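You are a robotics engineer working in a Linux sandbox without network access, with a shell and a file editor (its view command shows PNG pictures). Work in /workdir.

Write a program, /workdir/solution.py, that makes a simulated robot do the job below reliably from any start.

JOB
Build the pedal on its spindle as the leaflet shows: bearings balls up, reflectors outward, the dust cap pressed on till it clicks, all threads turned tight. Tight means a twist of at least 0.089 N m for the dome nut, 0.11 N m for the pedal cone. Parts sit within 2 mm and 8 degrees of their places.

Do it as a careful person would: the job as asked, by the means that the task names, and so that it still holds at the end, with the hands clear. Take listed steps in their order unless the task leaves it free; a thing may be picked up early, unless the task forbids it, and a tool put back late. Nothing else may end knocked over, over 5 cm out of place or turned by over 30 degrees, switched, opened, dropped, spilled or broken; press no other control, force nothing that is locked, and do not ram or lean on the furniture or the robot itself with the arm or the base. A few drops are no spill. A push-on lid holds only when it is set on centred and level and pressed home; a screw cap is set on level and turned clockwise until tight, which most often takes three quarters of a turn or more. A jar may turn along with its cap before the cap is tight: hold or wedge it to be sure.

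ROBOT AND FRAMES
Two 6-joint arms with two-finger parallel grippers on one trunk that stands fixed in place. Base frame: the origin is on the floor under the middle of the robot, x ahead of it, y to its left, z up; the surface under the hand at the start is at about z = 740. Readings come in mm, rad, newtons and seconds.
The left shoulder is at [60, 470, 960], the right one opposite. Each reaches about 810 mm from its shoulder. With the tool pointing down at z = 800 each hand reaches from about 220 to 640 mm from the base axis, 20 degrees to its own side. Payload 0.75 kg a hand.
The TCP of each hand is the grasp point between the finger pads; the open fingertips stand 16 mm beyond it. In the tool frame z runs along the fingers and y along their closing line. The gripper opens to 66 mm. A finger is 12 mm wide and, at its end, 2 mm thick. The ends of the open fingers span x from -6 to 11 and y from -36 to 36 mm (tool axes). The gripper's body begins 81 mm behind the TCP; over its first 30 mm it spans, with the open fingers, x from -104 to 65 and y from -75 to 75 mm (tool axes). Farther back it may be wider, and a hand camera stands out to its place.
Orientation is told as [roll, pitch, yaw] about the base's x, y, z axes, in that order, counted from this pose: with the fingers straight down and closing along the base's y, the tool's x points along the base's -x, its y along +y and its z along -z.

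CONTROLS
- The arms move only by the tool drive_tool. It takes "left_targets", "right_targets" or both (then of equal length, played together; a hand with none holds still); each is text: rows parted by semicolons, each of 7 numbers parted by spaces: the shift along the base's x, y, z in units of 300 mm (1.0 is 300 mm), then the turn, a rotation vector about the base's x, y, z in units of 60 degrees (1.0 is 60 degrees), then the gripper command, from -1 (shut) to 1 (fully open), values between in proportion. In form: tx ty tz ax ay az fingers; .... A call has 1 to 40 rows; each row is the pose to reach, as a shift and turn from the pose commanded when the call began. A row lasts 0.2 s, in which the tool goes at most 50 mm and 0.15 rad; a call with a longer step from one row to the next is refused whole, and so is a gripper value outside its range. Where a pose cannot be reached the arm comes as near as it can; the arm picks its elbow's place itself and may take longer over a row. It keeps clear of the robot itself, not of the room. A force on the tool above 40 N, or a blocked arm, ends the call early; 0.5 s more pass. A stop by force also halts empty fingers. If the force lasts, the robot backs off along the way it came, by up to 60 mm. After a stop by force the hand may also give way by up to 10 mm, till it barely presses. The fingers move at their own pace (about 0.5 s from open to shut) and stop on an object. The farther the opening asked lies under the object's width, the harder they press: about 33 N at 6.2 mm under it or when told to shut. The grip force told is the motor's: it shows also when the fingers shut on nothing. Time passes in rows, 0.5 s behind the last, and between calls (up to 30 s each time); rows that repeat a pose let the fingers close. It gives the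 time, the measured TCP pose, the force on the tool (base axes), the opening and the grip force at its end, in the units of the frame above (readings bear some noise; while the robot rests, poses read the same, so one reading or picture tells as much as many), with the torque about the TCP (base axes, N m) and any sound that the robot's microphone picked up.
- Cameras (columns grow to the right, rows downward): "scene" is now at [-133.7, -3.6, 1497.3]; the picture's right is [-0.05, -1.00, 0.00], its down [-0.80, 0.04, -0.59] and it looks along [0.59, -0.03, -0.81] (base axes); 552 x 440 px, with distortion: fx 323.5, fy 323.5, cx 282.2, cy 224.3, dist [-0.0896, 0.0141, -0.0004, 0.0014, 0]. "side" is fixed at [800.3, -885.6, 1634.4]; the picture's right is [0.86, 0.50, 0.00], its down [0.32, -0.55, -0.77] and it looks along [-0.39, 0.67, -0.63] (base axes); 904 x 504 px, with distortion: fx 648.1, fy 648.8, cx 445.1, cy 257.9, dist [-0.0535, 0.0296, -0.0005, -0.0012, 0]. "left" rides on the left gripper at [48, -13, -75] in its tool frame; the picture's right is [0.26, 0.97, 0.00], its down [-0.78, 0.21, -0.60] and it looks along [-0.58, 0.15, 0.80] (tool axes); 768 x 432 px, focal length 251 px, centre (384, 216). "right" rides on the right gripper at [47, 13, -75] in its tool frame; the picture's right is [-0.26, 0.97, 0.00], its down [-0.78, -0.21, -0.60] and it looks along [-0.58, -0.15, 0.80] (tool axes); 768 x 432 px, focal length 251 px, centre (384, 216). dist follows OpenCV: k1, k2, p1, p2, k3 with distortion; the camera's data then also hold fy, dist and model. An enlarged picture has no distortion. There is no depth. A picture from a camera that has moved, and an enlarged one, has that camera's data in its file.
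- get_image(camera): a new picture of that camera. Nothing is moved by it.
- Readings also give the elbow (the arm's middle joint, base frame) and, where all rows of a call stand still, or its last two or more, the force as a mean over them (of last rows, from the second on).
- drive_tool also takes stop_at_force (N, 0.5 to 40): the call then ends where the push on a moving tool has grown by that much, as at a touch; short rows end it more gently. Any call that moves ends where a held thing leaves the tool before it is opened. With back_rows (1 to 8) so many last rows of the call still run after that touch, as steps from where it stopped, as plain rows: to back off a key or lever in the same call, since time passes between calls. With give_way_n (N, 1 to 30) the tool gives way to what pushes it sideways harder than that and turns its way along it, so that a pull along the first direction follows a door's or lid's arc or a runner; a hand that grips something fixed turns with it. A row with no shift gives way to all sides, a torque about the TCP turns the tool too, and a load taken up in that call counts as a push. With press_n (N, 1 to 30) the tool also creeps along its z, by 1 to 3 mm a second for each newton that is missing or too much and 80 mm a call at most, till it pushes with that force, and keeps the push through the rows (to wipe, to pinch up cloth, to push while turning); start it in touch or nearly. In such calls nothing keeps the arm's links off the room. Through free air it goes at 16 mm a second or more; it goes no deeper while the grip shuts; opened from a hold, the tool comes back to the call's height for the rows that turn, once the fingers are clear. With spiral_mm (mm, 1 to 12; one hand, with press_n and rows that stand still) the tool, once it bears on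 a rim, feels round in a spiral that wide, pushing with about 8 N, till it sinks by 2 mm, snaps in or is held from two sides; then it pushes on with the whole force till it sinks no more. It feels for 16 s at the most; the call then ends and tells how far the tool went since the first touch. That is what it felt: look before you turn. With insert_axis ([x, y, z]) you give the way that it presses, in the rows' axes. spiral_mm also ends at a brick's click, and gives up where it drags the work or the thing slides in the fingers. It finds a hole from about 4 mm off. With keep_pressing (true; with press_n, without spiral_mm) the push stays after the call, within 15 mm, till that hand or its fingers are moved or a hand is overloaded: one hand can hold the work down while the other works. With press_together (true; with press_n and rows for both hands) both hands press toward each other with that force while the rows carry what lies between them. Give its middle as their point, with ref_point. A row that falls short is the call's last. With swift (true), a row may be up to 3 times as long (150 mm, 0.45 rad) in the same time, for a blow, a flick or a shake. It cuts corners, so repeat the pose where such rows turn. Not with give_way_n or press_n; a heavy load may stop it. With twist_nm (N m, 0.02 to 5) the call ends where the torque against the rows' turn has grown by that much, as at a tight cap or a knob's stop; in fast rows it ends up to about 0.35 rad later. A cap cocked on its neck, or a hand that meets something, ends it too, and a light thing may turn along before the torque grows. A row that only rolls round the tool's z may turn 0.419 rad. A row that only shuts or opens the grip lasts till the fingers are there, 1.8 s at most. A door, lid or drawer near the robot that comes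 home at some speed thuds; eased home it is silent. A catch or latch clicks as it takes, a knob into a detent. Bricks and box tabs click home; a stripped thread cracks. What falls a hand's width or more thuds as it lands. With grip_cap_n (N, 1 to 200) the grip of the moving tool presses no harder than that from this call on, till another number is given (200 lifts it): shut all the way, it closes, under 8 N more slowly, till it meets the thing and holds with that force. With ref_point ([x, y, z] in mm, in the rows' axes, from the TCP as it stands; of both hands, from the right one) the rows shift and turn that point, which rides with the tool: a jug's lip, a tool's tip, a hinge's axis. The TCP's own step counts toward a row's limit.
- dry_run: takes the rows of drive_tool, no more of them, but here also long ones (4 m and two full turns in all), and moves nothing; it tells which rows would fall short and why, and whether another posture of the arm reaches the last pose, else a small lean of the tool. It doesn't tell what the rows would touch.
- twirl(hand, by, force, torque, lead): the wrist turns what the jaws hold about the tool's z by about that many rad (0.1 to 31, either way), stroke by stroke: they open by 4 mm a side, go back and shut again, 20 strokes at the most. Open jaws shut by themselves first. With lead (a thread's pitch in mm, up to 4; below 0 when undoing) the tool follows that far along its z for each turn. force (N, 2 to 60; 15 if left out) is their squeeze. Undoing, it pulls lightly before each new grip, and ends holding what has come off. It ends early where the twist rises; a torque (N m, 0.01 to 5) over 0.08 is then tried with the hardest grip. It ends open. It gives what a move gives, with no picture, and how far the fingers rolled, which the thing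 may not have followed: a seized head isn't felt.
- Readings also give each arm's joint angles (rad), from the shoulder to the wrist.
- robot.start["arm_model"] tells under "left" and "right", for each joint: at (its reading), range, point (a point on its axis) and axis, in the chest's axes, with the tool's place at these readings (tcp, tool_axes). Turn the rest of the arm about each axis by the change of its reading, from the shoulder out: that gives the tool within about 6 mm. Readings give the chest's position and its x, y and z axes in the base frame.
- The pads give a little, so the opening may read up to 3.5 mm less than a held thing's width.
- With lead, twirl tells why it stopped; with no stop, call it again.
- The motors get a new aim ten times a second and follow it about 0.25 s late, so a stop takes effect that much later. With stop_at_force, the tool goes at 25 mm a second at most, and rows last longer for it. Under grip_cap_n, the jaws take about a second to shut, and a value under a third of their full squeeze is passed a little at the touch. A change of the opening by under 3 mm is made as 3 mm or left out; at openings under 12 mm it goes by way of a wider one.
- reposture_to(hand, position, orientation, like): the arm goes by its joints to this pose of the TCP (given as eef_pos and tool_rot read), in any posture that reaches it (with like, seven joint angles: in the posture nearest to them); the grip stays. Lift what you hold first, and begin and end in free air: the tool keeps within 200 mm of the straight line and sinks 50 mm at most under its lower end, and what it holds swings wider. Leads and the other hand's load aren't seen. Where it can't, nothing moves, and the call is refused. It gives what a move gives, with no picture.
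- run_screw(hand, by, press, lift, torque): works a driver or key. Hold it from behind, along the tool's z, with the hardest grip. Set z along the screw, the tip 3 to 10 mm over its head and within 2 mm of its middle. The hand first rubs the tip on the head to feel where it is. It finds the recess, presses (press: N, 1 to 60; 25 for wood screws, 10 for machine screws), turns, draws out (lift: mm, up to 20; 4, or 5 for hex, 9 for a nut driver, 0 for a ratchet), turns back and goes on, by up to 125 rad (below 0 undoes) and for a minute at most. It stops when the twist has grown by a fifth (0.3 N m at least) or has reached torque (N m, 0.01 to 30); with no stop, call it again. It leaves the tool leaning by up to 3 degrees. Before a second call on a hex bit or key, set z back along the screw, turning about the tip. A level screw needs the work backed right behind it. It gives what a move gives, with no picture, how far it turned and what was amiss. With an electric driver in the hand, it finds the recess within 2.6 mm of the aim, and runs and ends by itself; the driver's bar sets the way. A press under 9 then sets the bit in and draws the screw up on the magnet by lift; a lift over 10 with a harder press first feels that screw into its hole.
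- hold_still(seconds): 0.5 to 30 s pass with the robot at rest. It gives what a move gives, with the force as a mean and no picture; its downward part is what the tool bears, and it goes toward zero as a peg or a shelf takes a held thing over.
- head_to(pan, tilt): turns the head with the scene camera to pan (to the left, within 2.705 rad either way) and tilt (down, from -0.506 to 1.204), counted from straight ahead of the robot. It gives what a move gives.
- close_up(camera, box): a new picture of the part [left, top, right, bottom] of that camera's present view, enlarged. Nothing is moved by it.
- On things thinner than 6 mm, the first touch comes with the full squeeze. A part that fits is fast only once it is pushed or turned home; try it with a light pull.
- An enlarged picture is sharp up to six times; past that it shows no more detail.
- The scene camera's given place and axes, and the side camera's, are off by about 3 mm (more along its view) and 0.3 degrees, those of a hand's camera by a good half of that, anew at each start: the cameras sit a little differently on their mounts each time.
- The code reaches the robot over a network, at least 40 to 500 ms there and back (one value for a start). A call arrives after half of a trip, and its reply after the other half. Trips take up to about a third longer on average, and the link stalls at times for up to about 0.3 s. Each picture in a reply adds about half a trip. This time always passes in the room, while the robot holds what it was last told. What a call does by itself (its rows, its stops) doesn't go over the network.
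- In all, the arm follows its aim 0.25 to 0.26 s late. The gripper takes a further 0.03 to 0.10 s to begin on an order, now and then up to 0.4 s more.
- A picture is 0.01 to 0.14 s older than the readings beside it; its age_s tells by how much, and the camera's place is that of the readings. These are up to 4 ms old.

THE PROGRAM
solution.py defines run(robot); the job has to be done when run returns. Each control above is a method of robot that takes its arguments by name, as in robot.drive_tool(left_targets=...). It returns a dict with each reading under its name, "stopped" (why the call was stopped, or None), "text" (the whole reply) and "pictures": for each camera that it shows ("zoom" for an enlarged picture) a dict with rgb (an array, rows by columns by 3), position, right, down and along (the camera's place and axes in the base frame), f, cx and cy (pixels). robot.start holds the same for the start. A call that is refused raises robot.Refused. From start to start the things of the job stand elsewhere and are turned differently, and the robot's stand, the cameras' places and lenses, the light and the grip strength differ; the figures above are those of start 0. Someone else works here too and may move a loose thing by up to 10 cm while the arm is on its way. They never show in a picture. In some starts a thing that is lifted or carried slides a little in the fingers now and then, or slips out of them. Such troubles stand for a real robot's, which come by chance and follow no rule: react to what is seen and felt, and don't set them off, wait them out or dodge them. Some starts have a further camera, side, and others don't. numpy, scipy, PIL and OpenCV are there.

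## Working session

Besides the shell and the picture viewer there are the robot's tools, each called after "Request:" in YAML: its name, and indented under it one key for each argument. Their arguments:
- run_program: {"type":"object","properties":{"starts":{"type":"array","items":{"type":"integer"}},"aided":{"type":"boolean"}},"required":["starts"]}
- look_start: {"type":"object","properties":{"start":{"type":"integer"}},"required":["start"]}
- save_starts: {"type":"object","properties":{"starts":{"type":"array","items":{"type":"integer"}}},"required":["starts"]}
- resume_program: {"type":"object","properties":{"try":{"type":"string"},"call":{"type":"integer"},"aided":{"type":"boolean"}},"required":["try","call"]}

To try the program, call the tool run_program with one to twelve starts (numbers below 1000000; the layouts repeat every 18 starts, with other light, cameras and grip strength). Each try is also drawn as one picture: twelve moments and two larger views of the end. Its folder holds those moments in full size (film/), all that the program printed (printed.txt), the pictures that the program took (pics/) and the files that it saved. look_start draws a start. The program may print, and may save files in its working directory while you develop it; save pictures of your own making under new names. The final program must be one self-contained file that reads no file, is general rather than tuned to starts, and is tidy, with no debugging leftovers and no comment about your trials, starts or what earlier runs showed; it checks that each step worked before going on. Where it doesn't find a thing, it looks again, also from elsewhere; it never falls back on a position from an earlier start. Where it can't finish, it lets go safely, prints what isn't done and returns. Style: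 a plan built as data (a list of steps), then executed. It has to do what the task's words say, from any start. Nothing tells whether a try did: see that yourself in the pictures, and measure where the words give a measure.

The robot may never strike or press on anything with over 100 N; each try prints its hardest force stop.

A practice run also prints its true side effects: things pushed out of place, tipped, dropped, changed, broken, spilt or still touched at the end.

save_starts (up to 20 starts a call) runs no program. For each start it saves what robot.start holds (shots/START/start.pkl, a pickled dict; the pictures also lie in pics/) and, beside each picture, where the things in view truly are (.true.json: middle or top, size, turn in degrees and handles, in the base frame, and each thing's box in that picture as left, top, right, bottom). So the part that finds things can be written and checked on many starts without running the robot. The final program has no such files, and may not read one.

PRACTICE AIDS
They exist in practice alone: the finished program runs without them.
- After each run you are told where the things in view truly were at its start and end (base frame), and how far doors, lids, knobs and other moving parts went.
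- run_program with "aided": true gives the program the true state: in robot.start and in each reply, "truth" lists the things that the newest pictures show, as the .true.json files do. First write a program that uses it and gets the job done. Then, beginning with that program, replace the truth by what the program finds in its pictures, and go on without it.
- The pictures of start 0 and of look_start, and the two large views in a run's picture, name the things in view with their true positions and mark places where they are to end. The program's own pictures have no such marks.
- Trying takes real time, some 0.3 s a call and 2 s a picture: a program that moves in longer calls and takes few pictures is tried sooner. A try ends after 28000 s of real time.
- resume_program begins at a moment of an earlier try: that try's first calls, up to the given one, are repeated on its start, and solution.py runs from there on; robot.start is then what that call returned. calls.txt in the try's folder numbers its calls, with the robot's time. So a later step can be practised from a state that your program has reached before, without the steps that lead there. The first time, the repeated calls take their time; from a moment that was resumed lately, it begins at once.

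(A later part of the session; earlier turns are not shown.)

```bash
cd /workdir; sed -n 331,606p src/70_skills.py; cat src/80_plan.py
```

```text
        """How far the held part is from its seat."""
        return (self.arm.hand @ self.arm.load.pose - self.seat)[:3, 3]

    @property
    def steerable(self):
        """Whether the wrist stays bent, and so keeps all its freedoms, with the held part upright."""
        return self.arm.linkage.joints(raised(self.seat, self.offset[2]) @ inverse(self.arm.load.pose))[4] > 0.13

    def line_up(self, spot, aim):
        """Hovers just over a spot, told from the seat, until a look confirms the aim. Tells where it is headed."""
        arm = self.arm
        for again in range(4):
            above = arm.swung_up(shifted(self.seat, spot) @ inverse(arm.load.pose), arm.load.place, 3)
            if norm(arm.miss(above, arm.load.place)[:3]) > 4:
                expect(arm.glide(raised(above, 0.5)))
            if arm.settle(above, arm.load.place, aim * (1 + 0.3 * again), up=1.5) and again:
                break
            self.inspect()
            if self.offset[2] < spot[2] - 2.2:
                break
        return (arm.swung_up(arm.hand, arm.load.place, spot[2] - self.offset[2]) @ arm.load.pose - self.seat)[:3, 3]

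    def lowest(self):
        """How near to its seat the held part can be taken before the hand meets something."""
        hand, room = self.seat @ inverse(self.arm.load.pose), Room(self.bench)
        for level in np.arange(0, 22, 0.5):
            fingers, gripper = room.gaps(raised(hand, level), self.move.grip.width)
            if fingers > 0.3 and gripper > 5:
                break
        return level

    def backs_off(self):
        """Lifts the held part a little, and tells whether it came; a tight fit does not."""
        start = self.arm.hand
        expect(self.arm.glide(raised(start, 6), free=False))
        return (self.arm.hand - start)[2, 3] > 2.5

    def pass_gate(self, gate):
        """Takes the held part down past an edge on which it could catch. Tells whether the hand can go on with it."""
        arm, height, misses = self.arm, gate.z - self.step.z, []
        centres_itself = gate is not self.step.gates[0] and self.part.kind.tries
        while len(misses) < (centres_itself or 10) and self.steerable:
            headed = self.line_up(likeliest_hole(misses) + height * UP, gate.aim)
            if self.lowest() > height:
                return False
            arm.dip(arm.load.place, self.offset[2] - height + min(4.5, height))
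            self.inspect()
            if norm(self.offset[:2]) < 1.8 and self.part.kind.threaded or norm(self.offset[:2]) < 2.5 and self.offset[2] < height - 2.2:
                return True
            misses.append(headed)
            if len(misses) == centres_itself or not self.backs_off():
                return False
        if centres_itself:
            return False
        raise Trouble(f"the {self.part.name} would not go on")

    def descend(self, level):
        """Lowers the held part, in stages too short to strip it from the fingers. Tells whether it got this low."""
        arm, stuck = self.arm, 0
        for _ in range(25):
            if self.offset[2] < level + 1.2 or stuck > 1:
                break
            stage = max(self.offset[2] - 11, level - 0.7)
            expect(arm.glide(raised(self.seat, stage) @ inverse(arm.load.pose), 4, free=False, push=-1.5 * UP))
            if self.offset[2] > stage + 5:
                stuck = 0 if self.backs_off() else stuck + 1
                self.inspect()
            elif stage < level:
                break
        return self.offset[2] < level + 5

    def engage(self):
        """Brings the held part over its place and past the gates. Tells whether the hand can go on with it."""
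        step = self.step
        self.travel(raised(self.bench.jig.pose @ self.site, step.depth + 22) @ inverse(self.arm.load.pose))
        self.inspect()
        for gate in step.gates:
            level = gate.z - step.z + 7
            if gate is not step.gates[0] and self.offset[2] > level + 6:
                if not self.descend(level):
                    return False
                self.inspect()
            if not self.pass_gate(gate):
                return False
        return True

    def put_on(self):
        if self.engage() and not self.part.kind.tight:
            self.descend(self.lowest())
        self.height = max(self.offset[2], 0)
        self.release()

    def push_down(self, goal):
        """Takes the hand straight down to the goal, pushing the harder the more it is held up, and firmly at last."""
        arm, force, stalls = self.arm, 0.0, 0
        for _ in range(50):
            height = (arm.hand - goal)[2, 3]
            stage = max(height - min(9, HARDEST_PUSH + 4 - force), -1)
            arm.glide(raised(goal, stage), 4, free=False, push=-min(force + 6 * (height < 1), HARDEST_PUSH) * UP)
            reached = (arm.hand - goal)[2, 3]
            stalls = stalls + 1 if force == HARDEST_PUSH and reached > height - 0.3 else 0
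            if self.pressed(height) or stalls == 2:
                return
            force = np.clip(force + np.clip(0.7 * (reached - stage - 0.5), -5, 5) + 2 * (stage < 0), 0, HARDEST_PUSH)

    def pressed(self, height):
        return height < 1

    def tamp(self):
        """Presses the part home with the fingertips, and tells how far short of that they stayed."""
        move = Planner(self.bench, self.part).tamping(self.seat, self.arm)
        goal, tip = move.goal @ move.hold, carry(inverse(move.hold), move.grip.point)
        self.use(move.arm)
        arm = self.arm
        arm.opening = move.opening + 6
        if norm(arm.miss(goal, tip) * [1, 1, 0, 30, 30, 30]) > 5:
            self.travel(raised(goal, self.height + 25))
            self.bench.look(arm, self.bench.jig)
        expect(arm.glide(raised(goal, self.height + 5)))
        self.bench.look(arm, self.bench.jig, around(carry(arm.hand, tip), 25))
        arm.settle(raised(goal, self.height + 5), tip, across=0.7, up=2)
        arm.set_fingers(move.grip.width)
        self.push_down(goal)
        short = max(0, -arm.miss(goal, tip)[2])
        expect(arm.glide(raised(arm.hand, 6), free=False, opening=move.opening + 12))
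        self.withdraw(20)
        return short

    def unseated(self, height):
        """Looks how far the part is from its seat; it may have stayed this high above it, and askew."""
        bench, part, fits = self.bench, self.part, []
        part.pose, askew = raised(self.seat, height / 2), np.clip(30 / part.shape.bounds[0][2], 2, 14)
        sight = bench.look(self.arm, bench.jig, part.surroundings(10 + height / 2))
        for level in np.arange(0, height + 1.5, 3):
            part.pose = raised(self.seat, level)
            body = bench.refit(sight, part, doubt(0.5, 1.5, askew if level else 2, 4), 4 if part.kind is NUT else 1)
            if body.support > 0.5 and sight.likeness(body, bench.bodies(part)) > 0.25:
                fits.append((body.support + 0.07 * (not level), body))
        part.pose = self.seat
        if not fits:
            return np.inf
        part.adopt(max(fits, key=lambda entry: entry[0])[1])
        miss = difference(part.pose, self.seat)
        return norm(miss[:5] * [0.6, 0.6, 1 if miss[2] > 0 else 0.5, 12, 12])

    def finish(self):
        if self.height < self.part.kind.drop + 8 and not self.part.kind.tight:
            self.withdraw(25)
            if self.unseated(self.height) < 1.3 and self.pressed(0):
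                return
        for _ in range(3):
            felt, seen = self.tamp(), self.unseated(3)
            if (2 * felt + seen) / 3 < 1.5:
                return
            if seen == np.inf:
                break
            self.height = felt
        raise Trouble(f"the {self.part.name} is not in its seat")


class Snapper(Fitter):
    """Fits a part that clicks when it is home."""

    def put_on(self):
        for arm in self.bench.arms:
            arm.sounds = ""
        super().put_on()

    def pressed(self, height):
        return any(sound in arm.sounds for arm in self.bench.arms for sound in ("snap", "click"))

    def finish(self):
        super().finish()
        if not self.pressed(0):
            print(f"{self.step.title}: it is in its seat and was pressed hard, but no click was heard")


class Screwer(Fitter):
    """Fits a threaded part and turns it tight. One whose ends look alike may take only the other way up."""

    turns = 0.0         # that the part has been given
    taken_at = None     # the hand's reading when it last took the part

    @property
    def loose(self):
        """An opening in which the fingers turn freely about the part."""
        return 2 * self.part.kind.radius + 5.5

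    @property
    def holds_fast(self):
        """Whether the part sits squarely in the fingers and is not working its way out of them."""
        arm = self.arm
        return bool(arm.load) and abs(arm.gap + 1 - self.move.grip.width) < 1.3 and norm((arm.told - self.taken_at)[:2, 3]) < 2.2

    def put_on(self):
        self.engage()
        self.height = self.offset[2]

    def regrip(self):
        """Lets the part go, turns the wrist back and takes the part again."""
        arm, bench, part, centred = self.arm, self.bench, self.part, self.arm.hand
        self.release(self.loose)
        if norm((centred - self.seat)[:2, 3]) > 2.8:
            self.withdraw(18)
        else:
            arm.settle(raised(centred, 0.5), across=1.5, up=2, tilt=2)
        expect(arm.roll(-SIXTH * ((arm.q[5] + STROKE_END + 0.1) // SIXTH)))
        for _ in range(2):
            part.pose = upright(*self.seat[:2, 3], part.place[2], yaw_of(part.pose))
            seen = bench.refit(bench.look(arm, bench.jig, part.surroundings(10)), part, doubt(0.7, 1, 1, 5), 3)
            if seen.support < FOUND:
                raise Trouble(f"the {part.name} came off its thread")
            alike = (upright(*seen.place, yaw_of(seen.pose) + yaw) for yaw in np.arange(0, WHOLE, part.kind.period or DEG))
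            part.pose = min(alike, key=lambda frame: norm(frame @ self.move.hold - arm.hand))
            hand = part.pose @ self.move.hold
            if (arm.hand - hand)[2, 3] < 9:
                break
            expect(arm.glide(raised(hand, 6)))
        arm.settle(hand, across=0.6, up=0.7)
        arm.set_fingers(self.move.grip.width - (4 if part.kind.period else 9))
        arm.part, arm.load = part, part.moved(inverse(arm.hand) @ part.pose)

    def stroke(self):
        """Turns the held part as far as the wrist goes, slowly and firmly near its seat. Tells whether it met resistance."""
        arm, start, resisted = self.arm, self.arm.q[5], False
        pace, limit, opening = (0.04, 0.12, 0) if self.offset[2] < 2 else (0.3, 0.07, arm.opening)
        arm.set_fingers(opening, bearing=6)
        while arm.q[5] < STROKE_END - 0.1 and self.holds_fast and not resisted:
            angle = min(STROKE_END - arm.q[5], 21.5 * pace)
            resisted = arm.roll(angle, pace, THREAD_PITCH * angle / WHOLE, twist_nm=limit) or arm.twist > limit + 0.07
        self.turns += (arm.q[5] - start) / WHOLE
        return resisted

    def tighten(self):
        """Turns on in small steps with the hardest grip, and tells whether the wrist then bears the step's twist."""
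        arm, felt = self.arm, [0.1]
        arm.set_fingers(0, bearing=6)
        while len(felt) < 15 and self.holds_fast:
            arm.roll(np.clip(0.2 * (self.step.twist - felt[-1]), 0.012, 0.035))
            felt.append(arm.twist)
            if np.mean(felt[-2:]) > self.step.twist:
                return True
        return False

    def turn_home(self):
        """Turns the part until it has borne the twist in two grips running. Tells whether it did."""
        self.turns, borne = 0.0, 0
        for _ in range(28):
            self.taken_at = self.arm.told
            if self.holds_fast:
                borne = borne + 1 if (borne or self.stroke()) and self.offset[2] < 3 and self.tighten() else 0
            if borne == 2 or self.turns > self.step.turns + 1.7 and not borne:
                break
            self.regrip()
        return borne == 2

    def take_off(self):
        """Lifts off a part that found no thread, and leaves it on the table to be turned over."""
        self.regrip()
        expect(self.arm.glide(raised(self.arm.hand, 25), 3, free=False))
        self.inspect()
        self.part.inverted = self.carrying
        self.unload()

    def finish(self):
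        part = self.part
        if not self.turn_home():
            if part.kind.reversible and self.offset[2] < 3:
                self.take_off()
            raise Trouble(f"the {part.name} would not turn tight")
        self.release(self.loose)
        self.withdraw(25)
        if self.unseated(0) > 1.8:
            raise Trouble(f"the {part.name} is not in its seat")


# ---------------------------------------------------------------- the plan

@dataclass
class Gate:
    """An edge that a part must pass on its way down."""
    z: float                # above the table
    aim: float              # how near the part must be aimed there


@dataclass
class Step:
    title: str
    worker: type
    kind: Kind = None       # the part that is fitted
    x: float = 0.0          # its seat on the jig: along it,
    z: float = 0.0          # and above the table
    gates: tuple = ()
    guide: Kind = JIG       # what it goes on
    turns: float = 0.0      # of its thread
    twist: float = 0.0      # N m at the wrist, which include the wrist's friction and that of the hand's side load

    @property
    def depth(self):
        return self.gates[0].z - self.z

    @property
    def seat(self):
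        return upright(self.x, 0, self.z, HALF * (self.x < 0))


SPINDLE, SHOULDER, LIPS = Gate(129.0, 0.6), Gate(114.0, 0.3), Gate(46.7, 0.5)
STUD, SLOT, CUP = Gate(122.6, 0.4), Gate(110.3, 0.3), Gate(119.0, 0.3)
PLAN = [
    Step("find the parts", Surveyor),
    Step("bring the jig within reach", Hauler),
    Step("fit the seal", Fitter, SEAL, 0, 34.3, (SPINDLE, SHOULDER)),
    Step("fit the inner bearing", Fitter, BEARING, 0, 36.9, (SPINDLE, SHOULDER)),
    Step("fit the studded plate", Fitter, STUDDED_PLATE, 0, 42.0, (SPINDLE, SHOULDER, LIPS)),
    Step("fit the barrel", Fitter, BARREL, 0, 45.0, (SPINDLE, SHOULDER)),
    Step("fit the first tread block", Fitter, BLOCK, 32.0, 45.0, (STUD,), STUDDED_PLATE),
    Step("fit the second tread block", Fitter, BLOCK, -32.0, 45.0, (STUD,), STUDDED_PLATE),
    Step("fit the first reflector", Fitter, REFLECTOR, 41.3, 51.0, (SLOT,), BLOCK),
    Step("fit the second reflector", Fitter, REFLECTOR, -41.3, 51.0, (SLOT,), BLOCK),
    Step("fit the outer plate", Fitter, OUTER_PLATE, 0, 111.0, (SPINDLE, STUD), STUDDED_PLATE),
    Step("fit the first washer", Fitter, WASHER, 32.0, 114.0, (STUD,), OUTER_PLATE),
    Step("fit the second washer", Fitter, WASHER, -32.0, 114.0, (STUD,), OUTER_PLATE),
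    Step("screw on the first dome nut", Screwer, NUT, 32.0, 115.6, (STUD,), OUTER_PLATE, 6.5, 0.28),
    Step("screw on the second dome nut", Screwer, NUT, -32.0, 115.6, (STUD,), OUTER_PLATE, 6.5, 0.28),
    Step("fit the outer bearing", Fitter, BEARING, 0, 114.9, (SPINDLE, CUP)),
    Step("screw on the cone", Screwer, CONE, 0, 120.1, (SPINDLE,), JIG, 4.2, 0.28),
    Step("press on the dust cap", Snapper, CAP, 0, 114.8, (SPINDLE,)),
]


def run(robot):
    bench = Bench(robot)
    for count, step in enumerate(PLAN):
        if not step.worker(bench, step).carry_out():
            print("Not done: " + "; ".join(left.title for left in PLAN[count:]))
            return
    print("The pedal is built.")
```

```bash
cd /workdir; cat src/60_planning.py src/50_bench.py
```

```text
# ---------------------------------------------------------------- planning moves

PLAY = 8.0      # the fingers open this much wider than a part
CLOCK = np.arange(12) * WHOLE / 12
UPRIGHT_REACH = 560.0       # from a shoulder to where a hand that points down works well on the pedal


class Room:
    """Tells how near a hand comes to the things about it."""

    def __init__(self, bench, *without):
        self.ground, self.bodies = bench.ground, bench.bodies(*without)
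        self.clouds = [body.cloud for body in self.bodies]
        self.boxes = np.array([(cloud.min(0), cloud.max(0)) for cloud in self.clouds])

    def gap(self, mover, enough):
        corners = mover.corners
        gap = min(enough, corners[:, 2].min() - TABLE)
        low, high = corners.min(0) - gap, corners.max(0) + gap
        for k in np.flatnonzero(np.all((self.boxes[:, 0] < high) & (self.boxes[:, 1] > low), axis=1)):
            near = self.clouds[k][np.all((self.clouds[k] > low) & (self.clouds[k] < high), axis=1)]
            gap = min(gap, self.bodies[k].gap(corners).min(), mover.gap(near).min(initial=gap))
        return gap

    def gaps(self, hand, opening, load=None):
        """How far the fingers with their load, and the rest of the gripper, keep from everything."""
        riders = fingers_at(opening) + ([load] if load else [])
        return min(self.gap(body.moved(hand @ body.pose), 25) for body in riders), self.gap(Body(GRIPPER, hand), 30)

    def sunk(self, hand, opening):
        """How far the hand must rise for its fingertips to clear the ground as they shut."""
        tips = carry(hand, [(x, y, FINGER_TIP) for x in (-2, 9) for half in (opening / 2 + 2, (opening - PLAY) / 2) for y in (-half, half)])
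        return max(0, (self.ground.height(tips) + 0.4 - tips[:, 2]).max())


@dataclass(eq=False)
class Move:
    """An arm takes a part and brings it to a goal."""
    grip: Grip
    hold: np.ndarray            # the hand in the part's axes
    pitch: float                # of the fingers against the part's axis
    arm: Arm = None
    goal: np.ndarray = None
    cost: float = 0.0
    final: bool = False         # whether the goal is on the pedal

    @property
    def opening(self):
        return self.grip.width + PLAY


@cache
def holds(kind):
    """The moves, as yet without arm or goal, in which the hand itself clears the part."""
    found = []
    for grip, pitch in itertools.product(kind.grips, np.arange(-100, 101, 5 if kind.period == HALF else 10) * DEG):
        pad = (0.5 if kind.threaded and not pitch else 3.5 + 3 * np.sin(2 * pitch), 0, 12.5)
        for yaw in grip.phase + np.arange(0, WHOLE - 0.01, grip.period or 15 * DEG):
            hold = pose(grip.point, tool_axes(yaw, pitch)) @ inverse(pose(pad))
            cloud = carry(inverse(hold), kind.shape.cloud)
            if GRIPPER.gap(cloud).min() > 3 and all(finger.gap(cloud).min() > 1.5 for finger in fingers_at(grip.width + PLAY)):
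                found.append(Move(grip, hold, pitch))
    return found


def slant(hand):
    """A cost for a hand that leans, above all with its camera low."""
    return 2.5 * np.arccos(min(1, -hand[2, 2])) ** 2 + 2 * min(0, hand[2, 0]) ** 2


def cheapest(moves, risk):
    """The move whose cost and risk are least together, or None. Risks take time to reckon."""
    best = None
    for move in sorted(moves, key=lambda option: option.cost):
        if move.cost >= (best.cost - 0.3 if best else np.inf):
            break
        move.cost += risk(move)
        if move.cost < (best.cost if best else np.inf):
            best = move
    return best


class Planner:
    """Chooses the arm, the hold and the goal for one part."""

    def __init__(self, bench, part):
        self.bench, self.part, self.kind, self.room = bench, part, part.kind, Room(bench, part)
        self.known = {}

    def remembered(self, function, hand, *more):
        key = (function, np.int32(np.round(hand * 20)).tobytes(), more)
            self.known[key] = function(hand, *more)

    def effort(self, arm, hand):
        return self.remembered(arm.linkage.strain, hand) + slant(hand)

    def risk(self, hands, opening):
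        """A cost for the tightest of these poses. A fingertip may just touch what is under it."""
        worst = 0
        for hand in hands:
            fingers, gripper = self.remembered(self.room.gaps, raised(hand, 2), opening)
            if fingers < 0.8 or gripper < 5:
                return np.inf
            worst = max(worst, 5 * np.exp(-fingers / 0.8) * (fingers < 2.3) + 6 * np.exp(-gripper / 6))
        wider = self.remembered(self.room.gaps, raised(hands[0], 2), opening + 5)[0]
        return worst + 0.4 * max(0, 2 - wider)

    def risk_on_table(self, move, frame):
        hand = frame @ move.hold
        return self.risk([hand @ pose((0, 0, -back)) for back in (0, 20, 45, 70)] + [raised(hand, 35)], move.opening)

    def takings(self, frame):
        """The moves, as yet without a goal, that take the part from this pose."""
        for move in holds(self.kind):
            hand = frame @ move.hold
            short = self.room.sunk(hand, move.opening) / -hand[2, 2] if hand[2, 2] < -0.4 else np.inf
            for arm in self.bench.arms if short <= move.grip.slack else []:
                cost = self.effort(arm, hand) + move.grip.cost + 0.2 * short
                if cost < np.inf:
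                    yield replace(move, hold=move.hold @ pose((0, 0, -short)), arm=arm, cost=cost)

    def fitting(self, frame, seat, depth):
        """The best move from this pose straight on to the seat, which lies so deep under its entry."""
        period = 0 if self.kind.threaded else self.kind.period
        goals = [seat @ upright(0, 0, 0, yaw) for yaw in np.arange(0, WHOLE - 0.01, period or 30 * DEG)]
        moves = [replace(move, goal=goal, final=True, cost=move.cost + 1.5 * self.effort(move.arm, raised(goal @ move.hold, depth + 6)))
                 for move in self.takings(frame) if move.grip.fits and abs(move.pitch) < (0.01 if self.kind.threaded else 1.3) for goal in goals]
        for move in moves if self.kind.threaded else []:
            move.cost += 0.5 * (move.arm.linkage.joints(move.goal @ move.hold)[5] + 1)      # leaves room for a long first stroke

        def risk(move):
            hands = [raised(move.goal @ move.hold, height) for height in (min(depth, self.kind.drop), 8 + depth / 2, 8 + depth)]
            return self.risk_on_table(move, frame) + self.risk(hands, move.opening)

        return cheapest(moves, risk)

    def free_spots(self):
        """Places well apart where the part may be put down, those that both arms reach best first."""
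        radius = self.kind.radius
        spots = np.mgrid[240:640:10, -450:450:10, TABLE:TABLE + 1].reshape(3, -1).T
        clear = KDTree(np.vstack(self.room.clouds)[:, :2]).query(spots[:, :2])[0] - radius
        spots = spots[(clear > 18) & (clear < 70) & (self.bench.foreign.query(spots)[0] > radius + 30)]
        farthest = np.max([norm(spots - arm.linkage.shoulder, axis=1) for arm in self.bench.arms], axis=0)
        chosen = []
        for spot in spots[np.argsort(farthest + 0.3 * norm(spots - self.part.place, axis=1))]:
            if all(norm(spot - other) > 25 + radius for other in chosen):
                chosen.append(spot)
                yield spot

    def put_at(self, move, spot, axes, onward):
        """The move with a goal on the table."""
        goal = self.remembered(self.resting, pose(spot, axes))
        effort = self.effort(move.arm, goal @ move.hold)
        drop = self.room.sunk(goal @ move.hold, move.opening) if effort < np.inf else 0
        return replace(move, goal=raised(goal, drop), final=False, cost=move.cost + effort + onward + 0.2 * drop)

    def resting(self, frame):
        return self.room.ground.rested(self.kind.shape, frame[:3, :3], frame[None, :3, 3])[0]

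    def standing(self, moves, onward):
        """The best of these moves with a goal at which the part is left upright; onward lists poses and their costs."""
        options = []
        for move, (frame, cost) in itertools.product(moves, onward):
            leans = (move.pitch, np.clip(move.pitch, -0.35, 0.35), move.pitch + 0.25, move.pitch - 0.25)
            for tilt in np.unique(np.clip(move.pitch - np.array(leans), -self.kind.tip, self.kind.tip)):
                axes = turn(tilt * (frame @ move.hold)[:3, 1]) @ frame[:3, :3]
                options.append(self.put_at(move, frame[:3, 3], axes, cost + 3 * abs(tilt)))
        return cheapest(options, lambda move: self.risk_on_table(move, move.goal))

    def putting_away(self, move):
        """This move, with a goal on the table."""
        spots = itertools.islice(self.free_spots(), 30)
        move = self.standing([replace(move, cost=0)], [(upright(*spot, yaw), 0) for spot in spots for yaw in CLOCK])
        if not move:
            raise Trouble(f"no place to put the {self.part.name} down was found")
        return move

    def relays(self, deed):
        """For each spot from which the deed could be done: the poses in which the part could stand there, with their costs."""
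        for spot in itertools.islice(self.free_spots(), 50):
            count = round(self.kind.period / CLOCK[1]) or 1
            sequels = [deed(self.resting(upright(*spot, yaw))) for yaw in CLOCK[:count]]
            if any(sequels):
                yield [(upright(*spot, yaw), sequel.cost + 2) for yaw, sequel in zip(CLOCK, itertools.cycle(sequels)) if sequel]

    def safe_takings(self, frame):
        """The best taking for each arm, grip and pitch."""
        groups = {}
        for move in self.takings(frame):
            groups.setdefault((move.arm, move.grip, move.pitch), []).append(move)
        return list(filter(None, (cheapest(group, lambda move: self.risk_on_table(move, frame)) for group in groups.values())))

    def tipping(self, frame):
        """The best move that stands the part on its rim where it is."""
        options = []
        for move, tilt, yaw in itertools.product(self.safe_takings(frame), (QUARTER, 82 * DEG), CLOCK):
            axes = rz(yaw) @ turn(np.copysign(tilt, move.pitch) * move.hold[:3, 1])
            options.append(self.put_at(move, frame[:3, 3], axes, 10 * (QUARTER - tilt)))
        return cheapest(options, lambda move: self.risk_on_table(move, move.goal))

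    def turning(self, frame):
        """The best move that leaves a lying part where it can be taken by its top end."""
        moves, options = self.safe_takings(frame), []
        for spot, yaw in itertools.product(itertools.islice(self.free_spots(), 8), CLOCK):
            axes = rz(yaw) @ frame[:3, :3]
            there = self.resting(pose(spot, axes))
            sequel = cheapest([move for move in self.takings(there) if abs(move.pitch) < 0.9 + self.kind.tip / 2],
                              lambda move: self.risk_on_table(move, there))
            options += [self.put_at(move, spot, axes, sequel.cost) for move in moves if sequel]
        return cheapest(options, lambda move: self.risk_on_table(move, move.goal))

    def next_move(self, seat, depth):
        """Straight on to the pedal, or over on its rim if it is inverted; unless another place serves better for that."""
        def deed(frame):
            return self.tipping(frame) if self.part.inverted else self.fitting(frame, seat, depth)

        direct = deed(self.part.pose)
        if direct and direct.cost < 7 + 6 * self.part.inverted:
            return direct
        relay = self.standing(self.safe_takings(self.part.pose), sum(itertools.islice(self.relays(deed), 8), []))
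        if not direct and not relay and self.part.lying:
            relay = self.turning(self.part.pose)
        if not direct and not relay:
            raise Trouble(f"no way to take the {self.part.name} was found")
        return min(filter(None, (direct, relay)), key=lambda move: move.cost)

    def tamping(self, seat, ready):
        """A move in which the fingertips bear on the part's top, as squarely as can be; one arm stands ready."""
        grip, moves = Grip((0, 0, self.kind.top[0]), self.kind.top[1], 0), []
        yaws = np.arange(0, WHOLE - 0.01, HALF if self.kind.period else 5 * DEG)
        for arm, pitch, yaw in itertools.product(self.bench.arms, np.arange(-30, 31, 5) * DEG, yaws):
            hold = pose(grip.point, tool_axes(yaw, pitch))
            hold = hold @ inverse(pose((3.5 - 5 * np.clip(12 * hold[2, 0], -1, 1), 0, FINGER_TIP + 0.5)))
            turn = norm(difference(seat @ hold, arm.hand)[3:]) if arm is ready else 2
            moves.append(Move(grip, hold, pitch, arm, seat, self.effort(arm, raised(seat @ hold, 20)) + 20 * abs(pitch) + turn))
        move = cheapest(moves, lambda option: self.risk([raised(seat @ option.hold, 7)], option.opening))
        if not move:
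            raise Trouble(f"the {self.part.name} cannot be reached")
        return move

    def towing(self):
        """A straight slide of the jig to where the arms work better on it, or None."""
        jig = self.part
        ways = np.mgrid[-250:101:10, -200:201:10, 0:1].reshape(3, -1).T.astype(float)
        studs = carry(jig.pose, [(-STUD_OFFSET, 0, 0), (STUD_OFFSET, 0, 0)]) + ways[:, None]
        left, right = (norm((studs - arm.linkage.shoulder)[..., :2], axis=2).max(1) - UPRIGHT_REACH for arm in self.bench.arms)
        shared = 4 * np.maximum(right, 0) + 1.2 * np.maximum(left, 0)
        handed_over = 4 * np.maximum(left, 0) + 0.7 * abs(right - 115) + 120
        margins = self.bench.foreign.query(carry(jig.pose, box(94, 70, 0)) + ways[:, None])[0].min(1)
        costs = np.minimum(shared, handed_over) + 0.7 * np.maximum(38 - margins, 0) + 0.05 * norm(ways, axis=1) + 30 * ways.any(1)
        base = jig.cloud[jig.cloud[:, 2] < TABLE + 1][::2, :2]
        things = KDTree(np.vstack(self.room.clouds)[:, :2])
        at_first, takings = things.query(base)[0].min(), list(self.takings(jig.pose))
        for k in np.argsort(costs):
            way, length = ways[k], norm(ways[k])
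            if not length:
                break
            stations = np.arange(length, 0, -12)
            if margins[k] > 6 and all(things.query(base + way[:2] * gone / length)[0].min() > min(12, at_first - 1 + gone / 15) for gone in stations):
                goal = shifted(jig.pose, way)
                moves = [replace(move, goal=goal, cost=move.cost + self.effort(move.arm, goal @ move.hold)
                                 - 3 * abs((goal @ move.hold)[:3, 1] @ way) / length) for move in takings]
                move = cheapest(moves, lambda option: self.risk_on_table(option, jig.pose) + self.risk_on_table(option, option.goal))
                if move:
                    return move
        return None


# ---------------------------------------------------------------- what is on the table

WORK_AREA = np.vstack([(470, 0, TABLE) + box(500, 1000, 0), (850, 0, TABLE + 270)])
FOUND = 0.42


class Bench:
    """What is known of the things on the table, and the looking that keeps it true."""

    def __init__(self, robot):
        self.robot = robot
        self.arms = [Arm(robot, name) for name in ("left", "right")]
        self.lens = Picture(robot.start["pictures"]["scene"])
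        self.ground, self.furniture, self.parts = Ground(), [Body(platform_shape(), pose())], []
        self.head = self.jig = self.foreign = None

    @property
    def fitted(self):
        return [part for part in self.parts if part.seat is not None]

    def bodies(self, *without):
        """Everything that stands on the table."""
        left_out = [*without, *(arm.part for arm in self.arms), *(part for part in self.parts if not part.found)]
        return [body for body in (self.jig, *self.ground.mats, *self.furniture, *self.parts) if body and body not in left_out]

    def glance(self, points):
        """The head camera's enlarged view of these points."""
        return Sight([enlarged(self.robot, "scene", self.lens, carry(inverse(self.head), points))], self.head)

    def survey(self):
        self.furniture, self.parts = self.furniture[:1], []
        for arm in self.arms:
            arm.go_home()
        for pan, tilt in ((0.0, 0.92), (0.2, 0.82), (-0.2, 1.0)):
            self.robot.head_to(pan=pan, tilt=tilt)
            self.head = Picture(self.robot.get_image(camera="scene")["pictures"]["scene"]).told
            if self.find_landmarks():
                break
        else:
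            raise Trouble("the jig and the two mats were not all found")
        for mat in self.ground.mats:
            sight = self.glance(carry(mat.pose, box(MAT[0] + 150, MAT[1] + 200, 90)))
            for kind, posts in dict(KIT)[mat.shape]:
                part = Part(kind.shape, mat.pose, name=kind.name, kind=kind, perches=[mat.pose @ pose(post) for post in posts])
                self.seek(part, sight)
                self.parts.append(part)
        self.foreign = KDTree(Finder(self.glance(WORK_AREA), self.ground, self.bodies(*self.furniture)).foreign())

    def find_landmarks(self):
        """Finds the jig, the mats and the leaflet, and by them corrects the head camera's pose."""
        whole, found, plain_mat = self.glance(WORK_AREA), [], mat_shape([], [])
        for shape, period in ((JIG.shape, HALF), (plain_mat, HALF), (plain_mat, HALF), (leaflet_shape(), WHOLE)):
            found.append(Finder(whole, Ground(), self.furniture + found).find(shape, period))
        if min(body.support for body in found) < 0.15:
            return False
        for k, shapes in enumerate(([JIG.shape], dict(KIT), dict(KIT))):
            finder = Finder(self.glance(found[k].surroundings(25)), Ground(), self.furniture)
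            options = [finder.refine(shape, found[k].pose @ upright(0, 0, 0, yaw), 3) for shape in shapes for yaw in (0, HALF)]
            found[k] = max(options, key=lambda body: body.support)
            whole.pictures.append(finder.picture)
        found, whole.spread = [body.moved(spread=doubt(5, 0, 0, 2)) for body in found], doubt(3, 4, 0.3, 0.3)
        fit([whole], found, self.furniture, (6, 4, 3, 3))
        jig, *mats, leaflet = (body.moved() for body in found)
        if min(body.support for body in (jig, *mats)) < 0.5 or mats[0].shape is mats[1].shape:
            return False
        self.head, self.ground, self.jig = whole.pose, Ground(mats), Part(jig.shape, jig.pose, name=JIG.name, kind=JIG)
        self.furniture.append(leaflet)
        return True

    def match(self, part, sight):
        """The best match for the part in a picture."""
        finder, kind = Finder(sight, self.ground, self.bodies(part)), part.kind
        best = finder.find(kind.shape, kind.period, (), part.perches)
        if best.support < 0.55 and kind.sides:
            best = finder.find(kind.shape, kind.period, kind.sides, part.perches)
        return best

    def seek(self, part, sight):
        """Looks for a part with the head camera: in this picture, else all over the table. Tells whether it is found."""
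        areas = sorted(itertools.product((310, 560), (-400, -135, 135, 400), (TABLE,)), key=lambda middle: norm(middle - part.place))
        best = None
        for sight in itertools.chain([sight], (self.glance(middle + box(330, 350, 40)) for middle in areas)):
            body = self.match(part, sight)
            if 0.25 < body.support < 0.55:
                body = self.match(part, self.glance(body.surroundings(20)))
            best = body if best is None or body.support > best.support else best
            if best.support > FOUND:
                break
        if best.support > 0.33:
            part.adopt(best)
        part.found = best.support > 0.33
        return part.found

    def landmark_at(self, frame, landmark, riders):
        """The landmark as the head camera finds it near this pose, partly hidden by what it carries."""
        screens = self.furniture + [part.moved(frame @ inverse(landmark.pose) @ part.pose) for part in riders]
        return Finder(self.glance(landmark.moved(frame).surroundings(25)), Ground(), screens).refine(landmark.shape, frame, 3)

    def track_landmarks(self):
        """Finds the jig and the mats anew with the head camera; what they carry goes with them."""
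        for landmark in (self.jig, *self.ground.mats):
            riders = self.fitted if landmark is self.jig else [
                part for part in self.bodies(self.jig, *self.ground.mats, *self.furniture) if landmark.gap(part.place[None])[0] < 12]
            best = self.landmark_at(landmark.pose, landmark, riders)
            if best.support < 0.5:
                rough = Finder(self.glance(landmark.surroundings(130)), Ground(), self.furniture).find(landmark.shape, HALF)
                least = HALF * round((yaw_of(landmark.pose) - yaw_of(rough.pose)) / HALF)
                for yaw, lead in ((least, 0), (least + HALF, 0.06)):
                    other = self.landmark_at(rough.pose @ upright(0, 0, 0, yaw), landmark, riders)
                    best = other if other.support > best.support + lead else best
            if best.support < 0.25:
                raise Trouble("the jig or a mat was not found")
            change = upright(*best.place[:2], landmark.place[2], yaw_of(best.pose)) @ inverse(landmark.pose)
            if norm(carry(change, landmark.corners) - landmark.corners, axis=1).max() > 2.5:
                for body in (landmark, *riders):
                    body.pose = change @ body.pose
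                for part in riders:
                    part.perches = [change @ perch for perch in part.perches]

    def guide(self, step):
        """What the step's part goes on."""
        return min((part for part in self.fitted if part.kind is step.guide), key=lambda part: abs(part.seat[0, 3] - step.x), default=self.jig)

    def landmark_near(self, point):
        return min([self.jig, *self.ground.mats], key=lambda body: body.gap(point[None])[0])

    def look(self, arm, anchor, close=None, needed=0.3):
        """Takes a picture and a close one of these points, and finds by the anchor where the hand is."""
        if arm.mount is arm.told_mount and not arm.load:
            arm.align_camera()
        sight, bodies = arm.sight([arm.picture()]), self.bodies()
        expected = sight.pose
        sight.spread = 2 * sight.spread
        if settle_on(sight, [anchor], sight, bodies) < 0.45:
            sight.pose = expected
        if close is not None:
            sight.pictures.append(arm.picture(carry(expected @ inverse(sight.pose), close)))
        aids = [body.moved(spread=doubt(1.5, 0.2, 0, 0.4)) for body in [self.jig, *self.ground.mats] if body is not anchor]
        aids += [part.moved(spread=doubt(0.3, 0.15, 0.2, 1)) for part in self.fitted if anchor is self.jig]
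        covariance = fit([sight], [anchor, *aids], bodies, (6, 3, 3), {sight: expected})[sight]
        if anchor.support < needed:
            raise Trouble(f"the {anchor.name or 'mat'} is not where it was")
        if anchor.support > 0.45:
            hand = sight.pose @ inverse(arm.mount)
            arm.linkage.learn(arm.told, hand, doubt_at(covariance, hand[:3, 3] - sight.pose[:3, 3]))
        sight.pose, sight.spread = arm.hand @ arm.mount, None
        return sight

    def refit(self, sight, part, spread, turns=1):
        """The part as it best fits the close picture; several turns of it may be tried."""
        sight, middle = replace(sight, pictures=sight.pictures[-1:]), pose(part.shape.bounds[0])
        if not part.kind.period:
            unturned = np.eye(6) - 0.99 * block_diag(np.zeros((3, 3)), np.outer(part.pose[:3, 2], part.pose[:3, 2]))
            turns, spread = 1, unturned @ spread @ unturned
        starts = [part.pose @ middle @ upright(0, 0, 0, k * part.kind.period / turns) @ inverse(middle) for k in range(turns)]
        best = max((part.moved(start, spread) for start in starts), key=lambda body: settle_on(sight, [body], body, self.bodies(part)))
        best.spread = fit([sight], [best], self.bodies(part), (3,), {best: part.pose} if turns == 1 else None)[best]
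        return best

    def study(self, arm, part, afresh):
        """Looks at a part on the table from the hand, and corrects its pose."""
        if part is self.jig:
            self.look(arm, part)
            return
        sight = self.look(arm, self.landmark_near(part.place), part.surroundings(14 if afresh else 7), 0)
        best = self.refit(sight, part, part.spread + doubt(2.5, 0.7, 0.4, 3), 4 if afresh and part.kind.radius < 30 else 1)
        if best.support < 0.55 and afresh:
            best = max(best, self.match(part, sight), key=lambda body: body.support)
        if best.support < FOUND:
            raise Trouble(f"the {part.name} is not where it was")
        part.adopt(best)
        if afresh and part.kind.mouth:
            inside, beside = (sight.brightness(carry(part.pose, points), self.bodies()) for points in part.kind.mouth)
            if min(len(inside), len(beside)) > 5:
                part.note_ends(np.mean(abs(inside - np.median(beside))) < 0.12)
```

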